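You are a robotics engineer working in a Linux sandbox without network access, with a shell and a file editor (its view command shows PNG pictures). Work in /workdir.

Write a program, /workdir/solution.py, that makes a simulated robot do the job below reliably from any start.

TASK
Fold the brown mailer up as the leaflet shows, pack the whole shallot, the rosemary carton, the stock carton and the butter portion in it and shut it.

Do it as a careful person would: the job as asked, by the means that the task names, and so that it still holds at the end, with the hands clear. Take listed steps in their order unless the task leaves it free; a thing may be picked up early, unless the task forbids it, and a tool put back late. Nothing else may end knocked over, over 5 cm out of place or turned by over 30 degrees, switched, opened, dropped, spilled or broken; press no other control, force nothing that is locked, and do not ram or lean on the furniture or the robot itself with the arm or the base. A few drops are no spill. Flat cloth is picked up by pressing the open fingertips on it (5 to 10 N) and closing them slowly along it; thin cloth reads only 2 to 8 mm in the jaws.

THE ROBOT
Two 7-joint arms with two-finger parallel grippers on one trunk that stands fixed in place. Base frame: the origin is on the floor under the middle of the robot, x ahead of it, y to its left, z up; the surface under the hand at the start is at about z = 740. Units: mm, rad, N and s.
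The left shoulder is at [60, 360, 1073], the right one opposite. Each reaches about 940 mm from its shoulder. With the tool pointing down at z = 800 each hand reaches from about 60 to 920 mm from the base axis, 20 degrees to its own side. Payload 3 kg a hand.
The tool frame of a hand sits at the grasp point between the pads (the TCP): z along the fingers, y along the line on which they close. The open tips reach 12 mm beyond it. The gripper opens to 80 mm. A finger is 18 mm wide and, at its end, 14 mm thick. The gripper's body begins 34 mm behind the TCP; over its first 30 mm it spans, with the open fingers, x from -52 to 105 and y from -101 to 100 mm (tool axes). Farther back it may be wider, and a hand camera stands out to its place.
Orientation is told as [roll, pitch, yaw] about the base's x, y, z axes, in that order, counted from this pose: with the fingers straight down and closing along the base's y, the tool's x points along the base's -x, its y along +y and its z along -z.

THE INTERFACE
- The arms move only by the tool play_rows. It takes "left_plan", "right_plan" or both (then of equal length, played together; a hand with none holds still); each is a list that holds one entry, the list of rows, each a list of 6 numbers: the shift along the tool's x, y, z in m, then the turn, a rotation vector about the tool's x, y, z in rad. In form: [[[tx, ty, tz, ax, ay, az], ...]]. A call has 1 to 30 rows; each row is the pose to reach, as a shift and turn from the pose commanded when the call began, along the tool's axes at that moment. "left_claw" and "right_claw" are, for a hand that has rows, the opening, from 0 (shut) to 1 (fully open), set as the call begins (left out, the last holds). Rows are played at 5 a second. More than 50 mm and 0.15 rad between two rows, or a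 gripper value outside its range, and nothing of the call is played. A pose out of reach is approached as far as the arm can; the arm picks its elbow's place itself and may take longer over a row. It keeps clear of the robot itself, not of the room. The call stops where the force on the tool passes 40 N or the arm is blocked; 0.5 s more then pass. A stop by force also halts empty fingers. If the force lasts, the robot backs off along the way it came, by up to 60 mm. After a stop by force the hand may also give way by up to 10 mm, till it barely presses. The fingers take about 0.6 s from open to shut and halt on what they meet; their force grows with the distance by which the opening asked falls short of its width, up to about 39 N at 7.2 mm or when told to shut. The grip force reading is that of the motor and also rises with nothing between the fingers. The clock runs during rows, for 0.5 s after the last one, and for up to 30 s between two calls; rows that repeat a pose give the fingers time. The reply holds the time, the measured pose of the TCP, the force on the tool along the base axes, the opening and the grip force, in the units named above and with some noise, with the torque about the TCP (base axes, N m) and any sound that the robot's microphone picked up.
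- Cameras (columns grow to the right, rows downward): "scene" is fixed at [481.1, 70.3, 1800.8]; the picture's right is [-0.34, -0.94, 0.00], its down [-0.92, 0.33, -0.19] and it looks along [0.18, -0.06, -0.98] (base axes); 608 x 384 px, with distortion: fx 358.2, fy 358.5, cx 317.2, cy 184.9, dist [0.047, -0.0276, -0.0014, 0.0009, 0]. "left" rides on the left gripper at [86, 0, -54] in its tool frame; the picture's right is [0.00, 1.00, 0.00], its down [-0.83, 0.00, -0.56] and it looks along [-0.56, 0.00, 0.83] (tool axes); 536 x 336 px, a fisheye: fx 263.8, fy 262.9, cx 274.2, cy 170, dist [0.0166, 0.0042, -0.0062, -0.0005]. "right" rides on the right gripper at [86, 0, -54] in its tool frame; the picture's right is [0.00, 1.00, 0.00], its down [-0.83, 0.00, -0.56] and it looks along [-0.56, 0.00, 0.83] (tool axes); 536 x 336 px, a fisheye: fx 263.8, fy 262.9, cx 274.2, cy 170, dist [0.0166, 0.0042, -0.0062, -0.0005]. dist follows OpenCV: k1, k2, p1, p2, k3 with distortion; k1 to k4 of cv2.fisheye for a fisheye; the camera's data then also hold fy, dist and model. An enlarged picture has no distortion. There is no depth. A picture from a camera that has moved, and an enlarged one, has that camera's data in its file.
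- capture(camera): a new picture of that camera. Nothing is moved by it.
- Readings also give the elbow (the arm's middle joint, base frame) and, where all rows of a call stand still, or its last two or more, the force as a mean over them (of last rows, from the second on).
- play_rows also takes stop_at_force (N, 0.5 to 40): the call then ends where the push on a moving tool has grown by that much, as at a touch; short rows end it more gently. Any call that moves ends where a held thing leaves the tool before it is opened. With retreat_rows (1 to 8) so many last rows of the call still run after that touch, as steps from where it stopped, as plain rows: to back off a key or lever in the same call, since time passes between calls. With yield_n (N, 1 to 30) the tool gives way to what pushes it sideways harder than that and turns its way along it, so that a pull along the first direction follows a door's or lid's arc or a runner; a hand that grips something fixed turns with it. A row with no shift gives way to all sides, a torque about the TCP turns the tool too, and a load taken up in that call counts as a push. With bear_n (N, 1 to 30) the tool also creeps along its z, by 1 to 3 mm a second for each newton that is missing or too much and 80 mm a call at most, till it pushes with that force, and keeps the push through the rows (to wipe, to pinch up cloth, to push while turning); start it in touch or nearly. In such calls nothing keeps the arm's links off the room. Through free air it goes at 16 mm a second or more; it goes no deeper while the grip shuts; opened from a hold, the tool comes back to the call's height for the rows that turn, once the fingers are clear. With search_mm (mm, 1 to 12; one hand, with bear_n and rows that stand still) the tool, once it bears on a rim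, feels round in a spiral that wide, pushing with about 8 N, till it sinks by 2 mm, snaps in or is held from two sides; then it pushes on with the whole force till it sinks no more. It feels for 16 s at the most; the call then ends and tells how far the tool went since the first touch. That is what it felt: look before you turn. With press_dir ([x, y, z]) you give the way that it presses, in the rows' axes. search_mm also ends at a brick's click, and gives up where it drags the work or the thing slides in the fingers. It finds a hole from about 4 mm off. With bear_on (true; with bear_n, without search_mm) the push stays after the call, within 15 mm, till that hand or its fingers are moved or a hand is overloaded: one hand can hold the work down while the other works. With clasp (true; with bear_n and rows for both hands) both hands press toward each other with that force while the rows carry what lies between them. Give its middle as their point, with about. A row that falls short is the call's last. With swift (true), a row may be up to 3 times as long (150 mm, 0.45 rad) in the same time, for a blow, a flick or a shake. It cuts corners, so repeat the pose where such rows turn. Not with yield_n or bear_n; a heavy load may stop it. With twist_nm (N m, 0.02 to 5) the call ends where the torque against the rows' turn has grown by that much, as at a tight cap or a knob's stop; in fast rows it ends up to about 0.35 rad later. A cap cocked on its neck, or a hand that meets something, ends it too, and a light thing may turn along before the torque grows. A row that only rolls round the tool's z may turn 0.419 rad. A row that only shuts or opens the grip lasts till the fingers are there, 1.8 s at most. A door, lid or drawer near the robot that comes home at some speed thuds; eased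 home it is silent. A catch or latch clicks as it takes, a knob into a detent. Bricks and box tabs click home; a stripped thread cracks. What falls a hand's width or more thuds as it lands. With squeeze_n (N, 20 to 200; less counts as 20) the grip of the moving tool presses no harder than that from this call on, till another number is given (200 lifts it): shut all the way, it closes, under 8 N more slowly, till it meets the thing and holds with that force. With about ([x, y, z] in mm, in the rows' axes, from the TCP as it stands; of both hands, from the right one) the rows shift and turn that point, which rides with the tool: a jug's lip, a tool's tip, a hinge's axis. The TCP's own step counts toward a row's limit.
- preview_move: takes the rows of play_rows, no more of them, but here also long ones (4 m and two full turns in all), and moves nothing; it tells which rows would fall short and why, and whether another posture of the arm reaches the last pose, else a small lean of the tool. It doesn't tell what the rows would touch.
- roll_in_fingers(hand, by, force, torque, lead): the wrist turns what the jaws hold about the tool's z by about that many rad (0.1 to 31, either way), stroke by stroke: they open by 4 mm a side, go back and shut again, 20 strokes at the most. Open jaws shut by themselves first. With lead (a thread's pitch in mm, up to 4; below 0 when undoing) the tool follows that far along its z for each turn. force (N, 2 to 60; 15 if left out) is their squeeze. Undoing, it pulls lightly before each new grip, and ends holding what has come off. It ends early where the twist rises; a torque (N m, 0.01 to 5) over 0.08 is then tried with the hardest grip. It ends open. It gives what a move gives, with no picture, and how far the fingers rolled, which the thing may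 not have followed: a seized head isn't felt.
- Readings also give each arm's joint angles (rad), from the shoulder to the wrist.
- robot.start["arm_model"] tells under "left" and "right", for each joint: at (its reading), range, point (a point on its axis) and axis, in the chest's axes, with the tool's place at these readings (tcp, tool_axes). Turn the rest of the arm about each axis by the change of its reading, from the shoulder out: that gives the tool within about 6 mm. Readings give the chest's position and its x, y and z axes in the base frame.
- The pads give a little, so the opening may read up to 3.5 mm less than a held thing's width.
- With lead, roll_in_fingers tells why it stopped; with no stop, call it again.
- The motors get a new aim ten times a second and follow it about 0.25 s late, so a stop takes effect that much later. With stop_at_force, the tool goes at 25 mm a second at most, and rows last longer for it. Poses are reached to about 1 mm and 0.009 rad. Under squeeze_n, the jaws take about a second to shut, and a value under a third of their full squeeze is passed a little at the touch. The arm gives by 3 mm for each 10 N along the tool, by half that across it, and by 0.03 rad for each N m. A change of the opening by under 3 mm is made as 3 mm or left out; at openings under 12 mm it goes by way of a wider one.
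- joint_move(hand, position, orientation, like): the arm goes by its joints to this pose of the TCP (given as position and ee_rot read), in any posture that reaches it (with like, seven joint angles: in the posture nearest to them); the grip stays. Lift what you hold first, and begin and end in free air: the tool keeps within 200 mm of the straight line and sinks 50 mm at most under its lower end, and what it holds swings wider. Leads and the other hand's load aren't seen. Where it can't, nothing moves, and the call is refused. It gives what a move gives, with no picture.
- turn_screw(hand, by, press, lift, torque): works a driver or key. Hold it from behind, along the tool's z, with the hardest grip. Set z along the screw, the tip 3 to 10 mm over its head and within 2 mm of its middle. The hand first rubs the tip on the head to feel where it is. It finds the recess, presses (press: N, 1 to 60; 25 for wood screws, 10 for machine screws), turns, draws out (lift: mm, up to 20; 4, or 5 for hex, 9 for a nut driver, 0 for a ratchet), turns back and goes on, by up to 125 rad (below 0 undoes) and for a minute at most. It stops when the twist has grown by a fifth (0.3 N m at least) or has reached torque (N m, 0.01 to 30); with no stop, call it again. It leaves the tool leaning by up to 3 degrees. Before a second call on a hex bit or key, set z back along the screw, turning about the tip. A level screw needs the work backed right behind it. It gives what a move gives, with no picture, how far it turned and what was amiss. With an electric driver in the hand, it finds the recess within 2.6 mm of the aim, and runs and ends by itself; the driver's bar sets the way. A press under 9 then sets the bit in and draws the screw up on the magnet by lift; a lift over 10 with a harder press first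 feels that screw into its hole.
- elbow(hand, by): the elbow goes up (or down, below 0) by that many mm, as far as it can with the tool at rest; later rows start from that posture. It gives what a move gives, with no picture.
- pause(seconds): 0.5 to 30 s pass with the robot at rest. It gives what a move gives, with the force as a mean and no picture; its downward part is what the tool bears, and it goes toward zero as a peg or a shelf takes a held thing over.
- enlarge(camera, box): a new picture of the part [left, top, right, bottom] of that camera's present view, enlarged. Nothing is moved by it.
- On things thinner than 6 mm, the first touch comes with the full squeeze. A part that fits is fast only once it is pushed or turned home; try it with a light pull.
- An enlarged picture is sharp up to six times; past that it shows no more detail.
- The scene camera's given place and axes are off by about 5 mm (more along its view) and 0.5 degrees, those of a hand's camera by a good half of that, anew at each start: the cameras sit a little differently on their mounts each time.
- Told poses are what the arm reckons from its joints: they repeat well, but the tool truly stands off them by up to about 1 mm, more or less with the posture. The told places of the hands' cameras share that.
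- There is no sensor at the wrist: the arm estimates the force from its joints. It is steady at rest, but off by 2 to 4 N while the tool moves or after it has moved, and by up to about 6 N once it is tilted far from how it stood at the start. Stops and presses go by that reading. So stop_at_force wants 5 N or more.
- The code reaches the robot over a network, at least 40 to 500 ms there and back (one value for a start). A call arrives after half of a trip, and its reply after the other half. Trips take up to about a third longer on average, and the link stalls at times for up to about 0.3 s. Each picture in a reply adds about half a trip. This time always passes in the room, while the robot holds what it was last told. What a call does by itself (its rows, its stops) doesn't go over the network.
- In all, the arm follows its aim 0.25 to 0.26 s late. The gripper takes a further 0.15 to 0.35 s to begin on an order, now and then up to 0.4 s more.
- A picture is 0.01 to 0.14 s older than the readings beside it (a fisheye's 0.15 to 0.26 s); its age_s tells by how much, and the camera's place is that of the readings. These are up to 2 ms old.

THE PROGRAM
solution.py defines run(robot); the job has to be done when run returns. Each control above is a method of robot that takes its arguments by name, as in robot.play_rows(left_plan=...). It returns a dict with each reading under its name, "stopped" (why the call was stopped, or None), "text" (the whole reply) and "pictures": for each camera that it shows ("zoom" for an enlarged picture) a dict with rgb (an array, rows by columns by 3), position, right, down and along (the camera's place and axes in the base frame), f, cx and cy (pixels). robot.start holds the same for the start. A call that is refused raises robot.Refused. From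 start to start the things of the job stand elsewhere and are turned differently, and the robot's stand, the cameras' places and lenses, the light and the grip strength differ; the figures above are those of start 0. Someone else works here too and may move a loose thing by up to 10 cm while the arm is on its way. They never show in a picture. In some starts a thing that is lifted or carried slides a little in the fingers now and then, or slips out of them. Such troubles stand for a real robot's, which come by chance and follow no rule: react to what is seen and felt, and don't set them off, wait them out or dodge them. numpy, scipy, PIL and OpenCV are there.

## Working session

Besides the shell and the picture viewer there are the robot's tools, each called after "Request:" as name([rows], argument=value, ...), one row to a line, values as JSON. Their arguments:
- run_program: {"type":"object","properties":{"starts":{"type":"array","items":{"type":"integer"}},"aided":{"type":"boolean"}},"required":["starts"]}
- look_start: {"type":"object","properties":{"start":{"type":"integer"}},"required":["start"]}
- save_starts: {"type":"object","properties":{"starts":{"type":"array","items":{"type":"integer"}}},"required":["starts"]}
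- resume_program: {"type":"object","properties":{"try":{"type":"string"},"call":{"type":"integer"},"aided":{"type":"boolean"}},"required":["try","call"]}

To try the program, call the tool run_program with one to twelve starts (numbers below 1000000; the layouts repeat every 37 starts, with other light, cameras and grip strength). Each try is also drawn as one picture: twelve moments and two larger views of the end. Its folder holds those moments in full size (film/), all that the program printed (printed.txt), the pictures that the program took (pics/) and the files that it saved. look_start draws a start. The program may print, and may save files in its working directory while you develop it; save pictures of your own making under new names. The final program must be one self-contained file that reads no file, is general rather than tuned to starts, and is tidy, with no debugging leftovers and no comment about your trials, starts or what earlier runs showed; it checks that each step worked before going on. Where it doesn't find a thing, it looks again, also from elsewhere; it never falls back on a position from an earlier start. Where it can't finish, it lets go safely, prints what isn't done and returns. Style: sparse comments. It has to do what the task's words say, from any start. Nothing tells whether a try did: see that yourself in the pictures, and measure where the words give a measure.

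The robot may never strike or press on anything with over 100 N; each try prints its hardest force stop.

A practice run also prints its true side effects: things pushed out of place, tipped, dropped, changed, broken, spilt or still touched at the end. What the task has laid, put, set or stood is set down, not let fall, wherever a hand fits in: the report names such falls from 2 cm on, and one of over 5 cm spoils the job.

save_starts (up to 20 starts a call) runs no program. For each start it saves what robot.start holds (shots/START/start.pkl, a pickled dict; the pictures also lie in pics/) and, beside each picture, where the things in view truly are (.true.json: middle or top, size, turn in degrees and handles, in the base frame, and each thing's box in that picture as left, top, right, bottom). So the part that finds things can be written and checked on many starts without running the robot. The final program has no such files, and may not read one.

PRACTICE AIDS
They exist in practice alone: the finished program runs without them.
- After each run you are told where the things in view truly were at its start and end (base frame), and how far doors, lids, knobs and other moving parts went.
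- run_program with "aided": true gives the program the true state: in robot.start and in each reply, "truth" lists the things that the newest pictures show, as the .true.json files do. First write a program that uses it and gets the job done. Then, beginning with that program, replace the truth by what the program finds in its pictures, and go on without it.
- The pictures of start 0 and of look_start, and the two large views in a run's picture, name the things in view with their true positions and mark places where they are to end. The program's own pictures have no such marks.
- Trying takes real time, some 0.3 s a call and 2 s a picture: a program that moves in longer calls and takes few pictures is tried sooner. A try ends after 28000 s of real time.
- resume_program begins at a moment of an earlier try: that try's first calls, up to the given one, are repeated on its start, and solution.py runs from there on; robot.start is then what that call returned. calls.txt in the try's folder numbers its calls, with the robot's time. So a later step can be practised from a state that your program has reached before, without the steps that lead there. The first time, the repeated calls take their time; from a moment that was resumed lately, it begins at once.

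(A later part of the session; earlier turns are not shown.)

```bash
cd /workdir; for f in lib aid box clr kin gapm; do echo "#### $f"; cat dev/$f.py; done
```

```text
#### lib
import numpy as np, cv2
from scipy.spatial.transform import Rotation as Rot
R0 = np.diag([-1.0, 1.0, -1.0])
def rotv(v): return Rot.from_rotvec(np.asarray(v,float)).as_matrix()
def logv(R): return Rot.from_matrix(R).as_rotvec()
def Rx(a): return rotv([np.radians(a),0,0])
def Ry(a): return rotv([0,np.radians(a),0])
def Rz(a): return rotv([0,0,np.radians(a)])
def pose(p,R=np.eye(3)):
    T=np.eye(4); T[:3,:3]=R; T[:3,3]=p; return T
inv=np.linalg.inv
def blend(A,B,t):
    return pose(A[:3,3]+(B[:3,3]-A[:3,3])*t, A[:3,:3]@rotv(logv(A[:3,:3].T@B[:3,:3])*t))
NEUTRAL={'left':-np.pi/2,'right':np.pi/2}
def split(h,T):
    Q=T[:3,:3]@R0; z=Q[:,2]; ax=np.array([-z[1],z[0],0.0]); n=np.linalg.norm(ax)
    sw=ax/n*np.arctan2(n,z[2]) if n>1e-9 else ax*0
    W=rotv(-sw)@Q; yaw=np.arctan2(W[1,0],W[0,0])
    return np.r_[T[:3,3],sw[:2],(yaw-NEUTRAL[h]+np.pi)%(2*np.pi)-np.pi+NEUTRAL[h]]
def join(x): return pose(x[:3],rotv([x[3],x[4],0])@rotv([0,0,x[5]])@R0)
def gap(A,B): return np.linalg.norm(A[:3,3]-B[:3,3]), np.linalg.norm(logv(A[:3,:3].T@B[:3,:3]))
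def notes(r): return ' / '.join(l for l in r['text'].split('\n') if not l.startswith(('left_','right_','time','chest')) and 'joints allow' not in l)
class Bot:
    def __init__(s,robot):
        s.robot=robot; s.r=dict(robot.start); s.cmd={h:s.at(h) for h in ('left','right')}; s.n=0
    def at(s,h): return pose(s.r[h+'_position'],Rot.from_euler('xyz',s.r[h+'_ee_rot']).as_matrix()@R0)
    def force(s,h): return np.array(s.r[h+'_wrist_force'])
    def take(s,r):
        s.n+=1; s.r.update(r); return r
    def play(s,plans,claws={},**kw):
        a=dict(kw)
        for h,P in plans.items():
            I=inv(s.cmd[h]); a[h+'_plan']=[[[float(v) for v in np.r_[(I@T)[:3,3]/1000,logv((I@T)[:3,:3])]] for T in P]]
            if h in claws: a[h+'_claw']=float(claws[h])
        r=s.take(s.robot.play_rows(**a))
        for h,P in plans.items():
            d,an=gap(P[-1],s.at(h))
            if (d>12 or an>0.08) and not r['stopped'] and not kw: print('SHORT',h,round(d),round(an,2),notes(r)); d=99
            s.cmd[h]=s.at(h) if r['stopped'] or d>12 or 'bear_n' in kw or 'yield_n' in kw else P[-1]
        if r['stopped'] and 'passed its limit' in r['text']: s.cmd={h:s.at(h) for h in s.cmd}
        return r
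    def go(s,left=None,right=None,v=45,w=0.14,claws={},hold=0,**kw):
        W={h:(P if isinstance(P,list) else [P]) for h,P in (('left',left),('right',right)) if P is not None}
        K=max(len(P) for P in W.values()); rows={h:[] for h in W}; last={h:s.cmd[h] for h in W}
        for k in range(K):
            tg={h:W[h][min(k,len(W[h])-1)] for h in W}
            a={h:split(h,last[h]) for h in W}; d={h:split(h,tg[h])-a[h] for h in W}
            n=max(1,int(np.ceil(max(max(np.linalg.norm(x[:3])/v,(np.linalg.norm(x[3:5])+abs(x[5]))/w) for x in d.values())-1e-6)))
            if max(gap(last[h],tg[h])[1] for h in W)<1.7:
                n=max(1,int(np.ceil(max(max(gap(last[h],tg[h])[0]/v,gap(last[h],tg[h])[1]/w) for h in W)-1e-6)))
                for h in W: rows[h]+=[blend(last[h],tg[h],(i+1)/n) for i in range(n)]
            else:
                for h in W: rows[h]+=[join(a[h]+d[h]*(i+1)/n) for i in range(n)]
            last=tg
        for h in W: rows[h]+=[rows[h][-1]]*hold
        N=len(rows[h])
        for i in range(0,N,30):
            r=s.play({h:rows[h][i:i+30] for h in W},claws if i==0 else {},**kw)
            if r['stopped']: break
        return r
    def claw(s,h,c,n=4,**kw): return s.play({h:[s.cmd[h]]*n},{h:c},**kw)
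    def pic(s,c): s.n+=1; return s.robot.capture(camera=c)['pictures'][c]
    def zoom(s,c,box): s.n+=1; return s.robot.enlarge(camera=c,box=[int(v) for v in box])['pictures']['zoom']
    def truth(s): return {t['name']:t for t in s.r.get('truth',[])}
    def show(s,h,tag=''):
        print(s.n,tag,h,s.r[h+'_position'],'F',s.r[h+'_wrist_force'],'T',s.r[h+'_torque'],'w',s.r[h+'_grip_width'],s.r['stopped'] or '')
def down(p,yaw=0,pitch=0,roll=0): return pose(p,Rz(yaw)@Ry(pitch)@Rx(roll)@R0)
#### aid
SHORT={'front wall':'F','back wall':'B','lid':'lid','tuck flap':'tuck','left front ear':'LFe','right front ear':'RFe','left back ear':'LBe','right back ear':'RBe','left outer wall':'LO','right outer wall':'RO','left wall top':'LT','right wall top':'RT','left inner wall':'LI','right inner wall':'RI','left lid wing':'LW','right lid wing':'RW'}
def angles(b):
    t=b.truth(); m=t.get('brown mailer',{})
    return ' '.join(f"{v}={t['brown mailer '+k]['now']:.0f}" for k,v in SHORT.items() if 'brown mailer '+k in t and abs(t['brown mailer '+k]['now'])>0.5)+f" | {m.get('centre')} {m.get('yaw')} {m.get('tilt')}"
def true_frame(b):
    t=b.truth(); m=t['brown mailer']; c=np.array(m['centre'],float); a=m['yaw']
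    loc={'left outer wall':(-108.2,0),'right outer wall':(108.2,0),'front wall':(0,-69),'back wall':(0,69)}
    for k,l in (('left inner wall',(-178,0)),('right inner wall',(178,0)),('lid',(0,132.2)),('tuck flap',(0,266.6))):
        if 'brown mailer '+k in t and abs(t['brown mailer '+k]['pivot'][2]-741.6)<1.5: loc[k]=l
    A=[(0,0)];B=[c[:2]]
    for k,l in loc.items():
        if 'brown mailer '+k in t: A.append(l); B.append(t['brown mailer '+k]['pivot'][:2])
    A=np.array(A,float);B=np.array(B,float)
    if len(A)>2:
        a0=A-A.mean(0); b0=B-B.mean(0); a=np.degrees(np.arctan2((a0[:,0]*b0[:,1]-a0[:,1]*b0[:,0]).sum(),(a0*b0).sum()))
        c[:2]=B.mean(0)-Rz(a)[:2,:2]@A.mean(0)
    return pose([c[0],c[1],740],Rz(a))
def st(b,h,tag='',M=None):
    p=np.array(b.r[h+'_position']); F=b.force(h)
    if M is not None: p=(inv(M)@np.r_[p,1])[:3]; F=M[:3,:3].T@F
    snd=notes(b.r).replace("the force on the tool changed by as much as was asked; the commanded pose now lies on the row's line, as far along as the tool got",'touch')
    print(b.n,tag,h[0],np.round(p,1).tolist(),'F',np.round(F,1).tolist(),'w',b.r[h+'_grip_width'],angles(b),snd)
def tip(M,u,v,z,cam=0,lu=0,lv=0,at=(0,0,12)):
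    R=M[:3,:3]@rotv(np.radians([-lv,lu,0]))@Rz(180+cam)@R0
    return pose((M@[u,v,z,1])[:3]-R@np.array(at,float),R)
import builtins
_LOG=open('log.txt','w',buffering=1)
def print(*a): builtins.print(*a,file=_LOG)
def c_(a): return np.cos(np.radians(a))
def s_(a): return np.sin(np.radians(a))
def press(b,h,T,n=20):
    up=pose([0,0,10])@T; b.go(**{h:up})
    b.go(**{h:pose([0,0,-5])@T},v=2,stop_at_force=6)
    return b.play({h:[b.cmd[h]]*3},bear_n=n,bear_on=True,press_dir=[float(x) for x in b.cmd[h][:3,:3].T@[0,0,-1]])
def _box(x0,x1,y0,y1,z0,z1): return np.array([[x0,y0,z0],[x1,y1,z1]],float)
HANDBOX=[_box(-24,24,-104,104,-115,-34),_box(-52,-28,-16,16,-85,-44),_box(76,113,-16,16,-85,-48),_box(24,80,-8,8,-100,-68),_box(-45,45,-45,45,-260,-105),_box(-30,30,-92,92,-165,-115),_box(-10,10,-60,60,-34,12)]
_PTS=np.concatenate([np.stack(np.meshgrid(*[np.linspace(B[0,i],B[1,i],max(2,int((B[1,i]-B[0,i])/14))) for i in range(3)]),-1).reshape(-1,3) for B in HANDBOX])
def hand_gap(A,B):
    d=1e9
    for T in (inv(A)@B,inv(B)@A):
        P=_PTS@T[:3,:3].T+T[:3,3]
        for X in HANDBOX: d=min(d,np.linalg.norm(np.maximum(0,np.maximum(X[0]-P,P-X[1])),axis=1).min())
    return d
_play=Bot.play
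def _checked(s,plans,claws={},**kw):
    n=len(next(iter(plans.values())))
    g=min(hand_gap(*[plans[h][i] if h in plans else s.cmd[h] for h in ('left','right')]) for i in list(range(0,n,3))+[n-1])
    if g<15: print('GAP',round(g))
    r=_play(s,plans,claws,**kw)
    if r['stopped'] and 'held thing left' in r['text']:
        import re; k=int(re.search(r'stopped in row (\d+)',r['text']).group(1)); print('LEFT TOOL',k,n,repr(r['stopped']))
        s.cmd={h:s.at(h) if h in plans else s.cmd[h] for h in s.cmd}
        return _checked(s,{h:P[min(k,n-1):] for h,P in plans.items()},{},**kw)
    if 'would meet' in r['text'] or (r['stopped'] and 'stop_at_force' not in kw): print('ABORT',s.n,notes(r)[:200]); raise Quit
    return r
Bot.play=_checked
class Quit(Exception): pass
def run(robot):
    b=Bot(robot)
    try: main(b)
    except Quit: b.pic('scene'); b.pic('left'); b.pic('right')
def lean_on(b,h,T,n=20):
    b.go(**{h:pose([0,0,8])@T},v=20,hold=1); f0=b.force(h)[2]
    b.go(**{h:pose([0,0,-n*0.22])@T},v=4,hold=2)
    f=b.force(h)[2]-f0
    if abs(f-n)>4: b.go(**{h:pose([0,0,(f-n)*0.25])@b.cmd[h]},hold=2)
def st2(b,tag,M):
    o=[]
    for h in ('left','right'):
        p=(inv(M)@np.r_[b.r[h+'_position'],1])[:3]; F=M[:3,:3].T@b.force(h)
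        o.append(h[0]+'(%.1f %.1f %.1f) F(%.0f %.0f %.0f)'%(*p,*F))
    d=inv(M)@true_frame(b)
    print(b.n,tag,*o,angles(b).split('|')[0],'d(%.1f %.1f %.1f)'%(d[0,3],d[1,3],np.degrees(np.arctan2(d[1,0],d[0,0]))),'z',b.truth()['brown mailer']['centre'][2],notes(b.r)[:90])
import json
_TR=open('trace.jsonl','w',buffering=1)
def _take(s,r):
    s.n+=1; s.r.update(r)
    _TR.write(json.dumps(dict({k:v for k,v in s.r.items() if k.startswith(('left_','right_','time'))},n=s.n,ang=angles(s),note=notes(s.r)))+'\n'); return r
Bot.take=_take
#### box
SHOWQ=False
def fold(u,v,nu,nv,a):
    p=np.array([u,v,1.6]); R=rotv(np.radians(a)*np.array([nv,-nu,0.0]))
    return pose(p-R@p,R)
fF=lambda a: fold(0,-69,0,-1,a)
fB=lambda a: fold(0,69,0,1,a)
fL=lambda a: fold(0,132.2,0,1,a)
fT=lambda a: fold(0,266.6,0,1,a)
fE=lambda s,a: fold(s*105,0,s,0,a)
fW=lambda s,a: fold(s*97,0,s,0,a)
fO=lambda s,a: fold(s*108.2,0,s,0,a)
fI=lambda s,a,c: fold(s*171.3,0,s,0,a)@fold(s*178,0,s,0,c)
def axes(x,z):
    x=np.array(x,float); z=np.array(z,float); z/=np.linalg.norm(z); x=x-z*(x@z); x/=np.linalg.norm(x)
    return np.c_[x,np.cross(z,x),z]
def gripF(u,cam,depth=22,lean=0):
    R=axes([cam,0,0],[-s_(lean),c_(lean),0])
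    return pose([u,-132+depth-12,1.6],R)
def back(T,d): return T@pose([0,0,-d])
def up(T,d): return pose([0,0,d])@T
def ang(b,k): return b.truth().get('brown mailer '+k,{}).get('now',np.nan)
def wait(b,s): b.take(b.robot.pause(seconds=s))
def frame3(b):
    m=b.truth()['brown mailer']; return m['centre'],m['yaw'],m['tilt']
def st3(b,tag,M,hs=('left','right')):
    o=[]
    for h in hs:
        p=(inv(M)@np.r_[b.r[h+'_position'],1])[:3]; F=M[:3,:3].T@b.force(h)
        o.append(h[0]+'(%.0f %.0f %.0f) F(%.0f %.0f %.0f) w%.1f'%(*p,*F,b.r[h+'_grip_width'])+(' q'+str(np.round(np.degrees(b.r[h+'_joint angles'])).astype(int).tolist()).replace(' ','') if SHOWQ else ''))
    m=b.truth().get('brown mailer'); c=''
    if m: c='c(%.0f %.0f %.0f) y%.0f t%.0f'%(*(inv(M)@np.r_[m['centre'],1])[:3],(m['yaw']-np.degrees(np.arctan2(M[1,0],M[0,0]))+180)%360-180,m['tilt'])
    print(b.n,tag,*o,angles(b).split('|')[0],c,notes(b.r)[:90])
def rows_of(b,h,P):
    I=inv(b.cmd[h]); return [[[float(v) for v in np.r_[(I@T)[:3,3]/1000,logv((I@T)[:3,:3])]] for T in P]]
def preview(b,**plans):
    r=b.robot.preview_move(**{h+'_plan':rows_of(b,h,P) for h,P in plans.items()}); b.n+=1
    return r['text']
#### clr
def _rect(a,b,c,d): return [(a,c),(b,c),(b,d),(a,d)]
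_EAR=[(105,72),(169,72),(169,114),(145,127),(105,130)]
_WING=[(97,133.5),(107,136),(124.5,150),(140,172.5),(150.3,191),(150.3,239.5),(97,258)]
def panels(A):
    g=lambda k:A.get(k,0); F=fF(g('F')); B=fB(g('B')); L=B@fL(g('lid'))
    P={'base':(np.eye(4),_rect(-108,108,-69,69)),'F':(F,_rect(-105,105,-132,-69)),'B':(B,_rect(-105,105,69,132.2)),'lid':(L,_rect(-97,97,132.2,266.6)),
       'tuck':(L@fT(g('tuck')),[(-92,266.6),(92,266.6),(92,305),(86,317),(72,323),(-72,323),(-86,317),(-92,305)])}
    for s,n in ((-1,'L'),(1,'R')):
        m=lambda Q,sv=1:[(s*u,sv*v) for u,v in Q]; O=fO(s,g(n+'O'))
        P[n+'Fe']=(F@fE(s,g(n+'Fe')),m(_EAR,-1)); P[n+'Be']=(B@fE(s,g(n+'Be')),m(_EAR)); P[n+'W']=(L@fW(s,g(n+'W')),m(_WING))
        P[n+'O']=(O,m(_rect(108.2,171.3,-70,70))); P[n+'I']=(O@fI(s,g(n+'T'),g(n+'I')),m([(178,-66),(239,-63),(239,63),(178,66)]))
    return P
def _grid(x0,x1,y0,y1,z0,z1,d=7):
    ax=[np.linspace(a,b,max(2,int(abs(b-a)/d)+1)) for a,b in ((x0,x1),(y0,y1),(z0,z1))]
    G=np.stack(np.meshgrid(*ax,indexing='ij'),-1); m=np.ones(G.shape[:3],bool); m[1:-1,1:-1,1:-1]=False
    return G[m]
def _cyl(r,z0,z1): return np.array([[r*c_(a),r*s_(a),z] for a in range(0,360,12) for z in np.arange(z0,z1+1,10)])
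_k=np.arange(120)+.5; _S=np.c_[np.sqrt(1-(1-_k/60)**2)*np.cos(_k*2.4),np.sqrt(1-(1-_k/60)**2)*np.sin(_k*2.4),1-_k/60]
_FIX={'body':np.r_[_grid(-17,17,-103,103,-50,-34),_grid(-24,24,-103,103,-112,-50)],'bbox':_grid(-52,-28,-16,16,-85,-44),'cam':np.r_[_S*21+[94,0,-66],_grid(24,80,-8,8,-100,-72)],'l7':np.r_[_cyl(45,-260,-105),_grid(-30,30,-92,92,-165,-115,12)]}
def hand_parts(w):
    t=_grid(-9,9,0,13.5,-6,12,4.5); f=np.array([[x,y+(-6-z)*0.66,z] for x in (-9,0,9) for y in (2,13.5) for z in np.arange(-25,-5,4.)]+[[x,y,z] for x in(-9,9) for y in (8,26) for z in (-29,-34)])
    both=lambda Q:np.r_[Q+[0,w/2,0],(Q+[0,w/2,0])*[1,-1,1]]
    return dict(_FIX,tip=both(t),fing=both(f))
def _pdist(Q,poly):
    poly=np.array(poly,float); a=poly; e=np.roll(poly,-1,0)-a; d=Q[:,None,:2]-a
    t=np.clip((d*e).sum(-1)/(e*e).sum(-1),0,1); D=np.linalg.norm(d-t[...,None]*e,axis=-1).min(1)
    cr=e[:,0]*d[...,1]-e[:,1]*d[...,0]; D[(cr>=0).all(1)|(cr<=0).all(1)]=0
    return np.hypot(D,Q[:,2]-1.6)-1.6
def clr(T,w,M,A,lim=10):
    X=inv(M)@T; out={}; PN=panels(A)
    for pn,Q in hand_parts(w).items():
        Q=Q@X[:3,:3].T+X[:3,3]
        if Q[:,2].min()<lim: out[pn+'-table']=round(Q[:,2].min())
        for k,(F,poly) in PN.items():
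            I=inv(F); d=_pdist(Q@I[:3,:3].T+I[:3,3],poly).min()
            if d<lim: out[pn+'-'+k]=round(d)
    return out
#### kin
class Arm:
    def __init__(s,start,h):
        m=start['arm_model'][h]; s.q0=np.array(m['at']); s.lim=np.array(m['range']); s.p=np.array(m['point'],float); s.a=np.array(m['axis'],float); s.sg=1 if h=='left' else -1
        s.C=pose(start['chest position'],np.array(start['chest axes']).T); s.T0=pose(m['tcp'],np.array(m['tool_axes']).T)
        u,_,v=np.linalg.svd(s.T0[:3,:3]); s.T0[:3,:3]=u@v; s.a/=np.linalg.norm(s.a,axis=1)[:,None]
    def fk(s,q):
        X=s.C; P=[]; A=[]
        for p,a,d in zip(s.p,s.a,q-s.q0):
            P.append(X[:3,:3]@p+X[:3,3]); A.append(X[:3,:3]@a); R=rotv(a*d); X=X@pose(p-R@p,R)
        return X@s.T0,np.array(P),np.array(A)
    def swivel(s,q): return -s.sg*np.degrees(np.arcsin(s.fk(np.array(q))[2][3,2]))
    def ik(s,T,q,out=None,n=50):
        q=np.array(q,float)
        for i in range(n):
            X,P,A=s.fk(q); e=np.r_[(T[:3,3]-X[:3,3])/300,logv(T[:3,:3]@X[:3,:3].T)]; J=np.r_[np.cross(A,X[:3,3]-P).T/300,A.T]
            if out is not None: e=np.r_[e,-s.sg*np.sin(np.radians(out))-A[3,2]]; J=np.r_[J,[np.r_[np.cross(A[:3],A[3])[:,2],0,0,0,0]]]
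            if np.abs(e).max()<1e-3: break
            d=J.T@np.linalg.solve(J@J.T+1e-4*np.eye(len(e)),e); q=np.clip(q+d/max(1,np.abs(d).max()/0.3),s.lim[:,0],s.lim[:,1])
        return q,np.abs(e).max()
    def posture(s,h,T,out=0):
        q=np.radians([0,15,0,110,0,55,-45]); X=s.fk(q)[0]; lim=s.lim.copy(); s.lim[6]=-9,9
        for t in (.3,.6,1): q,e=s.ik(X,q,out*t)
        a=split(h,X); x=split(h,T); x[5]=a[5]
        for t in (.2,.4,.6,.8,1): q,e=s.ik(join(a+(x-a)*t),q,out)
        Q=T[:3,:3].T@join(x)[:3,:3]; q[6]-=np.arctan2(Q[1,0],Q[0,0])*np.sign(s.fk(q)[2][6]@T[:3,2]); s.lim=lim
        q[6]=(q[6]-lim[6].mean()+np.pi)%(2*np.pi)-np.pi+lim[6].mean()
        return s.ik(T,q,out)
def swing(b,h,T,out=0):
    q,e=Arm(b.robot.start if 'arm_model' in b.robot.start else ARM,h).posture(h,T,out)
    t0=b.r['time']
    r=b.take(b.robot.joint_move(hand=h,position=[float(x) for x in T[:3,3]],orientation=[float(x) for x in Rot.from_matrix(T[:3,:3]@R0).as_euler('xyz')],like=[float(x) for x in q]))
    b.cmd[h]=T; print('swing',h,round(r['time']-t0,1),np.round(np.degrees(q)).astype(int).tolist(),np.round(np.degrees(r[h+'_joint angles'])).astype(int).tolist(),notes(r)[:100])
ARM={'arm_model': {'left': {'at': [0.20473, 0.09826, 0.1138, 2.056, -0.01396, 0.98803, 0.3276], 'range': [[-2.86234, 2.86234], [-1.72788, 1.72788], [-2.86234, 2.86234], [0.10472, 3.03687], [-2.86234, 2.86234], [-0.57596, 3.12414], [-3.64774, 2.07694]], 'point': [[60.0, 360.0, 0.0], [60.0, 360.0, 0.0], [90.4, 353.7, 314.5], [168.3, 327.9, 306.4], [515.5, 212.0, 163.9], [515.5, 212.0, 163.9], [598.9, 183.9, 56.9]], 'axis': [[0.0, 0.0, -1.0], [0.2033, 0.9791, 0.0], [-0.0961, 0.02, -0.9952], [0.3126, 0.9498, -0.0111], [-0.7911, 0.2668, 0.5504], [0.3199, 0.9475, 0.0005], [0.0, -0.0005, 1.0]], 'slides': [False, False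, False, False, False, False, False], 'tcp': [598.9, 184.0, -43.1], 'tool_axes': [[-1.0, -0.002, 0.0], [-0.002, 1.0, 0.0005], [0.0, 0.0005, -1.0]]}, 'right': {'at': [0.15551, -0.10891, 0.09669, 2.28586, 0.01309, 0.96237, 0.24382], 'range': [[-2.86234, 2.86234], [-1.72788, 1.72788], [-2.86234, 2.86234], [0.10472, 3.03687], [-2.86234, 2.86234], [-0.57596, 3.12414], [-3.64774, 2.07694]], 'point': [[60.0, -360.0, 0.0], [60.0, -360.0, 0.0], [26.1, -365.3, 314.1], [105.5, -344.8, 323.1], [457.0, -256.1, 171.9], [457.0, -256.1, 171.9], [542.6, -234.8, 65.1]], 'axis': [[0.0, 0.0, 1.0], [-0.1548, 0.9879, 0.0], [-0.1073, -0.0168, 0.9941], [-0.2489, 0.9685, -0.0105], [0.7972, 0.1987, -0.5701], [-0.2417, 0.9704, 0.0003], [0.0017, 0.0007, -1.0]], 'slides': [False, False, False, False, False, False, False], 'tcp': [542.7, -234.7, -34.9], 'tool_axes': [[-1.0, -0.0003, -0.0017], [-0.0003, 1.0, 0.0007], [0.0017, 0.0007, -1.0]]}}, 'chest position': [-0.0, 0.1, 1072.9], 'chest axes': [[1.0, 0.0004, 0.0], [-0.0004, 1.0, 0.0], [0.0, 0.0, 1.0]]}
#### gapm
def seg(a,b,c,d):
    t=np.linspace(0,1,16)[:,None]; P=a+(b-a)*t; Q=c+(d-c)*t
    return np.linalg.norm(P[:,None]-Q,axis=-1).min()
_ARMS={h:Arm(ARM,h) for h in ('left','right')}
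def parts(h,q):
    X,P,A=_ARMS[h].fk(np.array(q)); p=lambda *v:(X@np.r_[v,1])[:3]
    return dict(fore=(P[3],P[4]),wr=(P[4],P[4]),l7=(p(0,0,-230),p(0,0,-110)),hand=(p(0,-70,-73),p(0,70,-73)),cam=(p(94,0,-66),p(94,0,-66)),tip=(p(0,0,-34),p(0,0,10)))
def dists(ql,qr):
    L=parts('left',ql); R=parts('right',qr); D={}
    for a in L:
        for b in R:
            k='-'.join(sorted((a,b))); D[k]=min(D.get(k,1e9),seg(*L[a],*R[b]))
    return D
```

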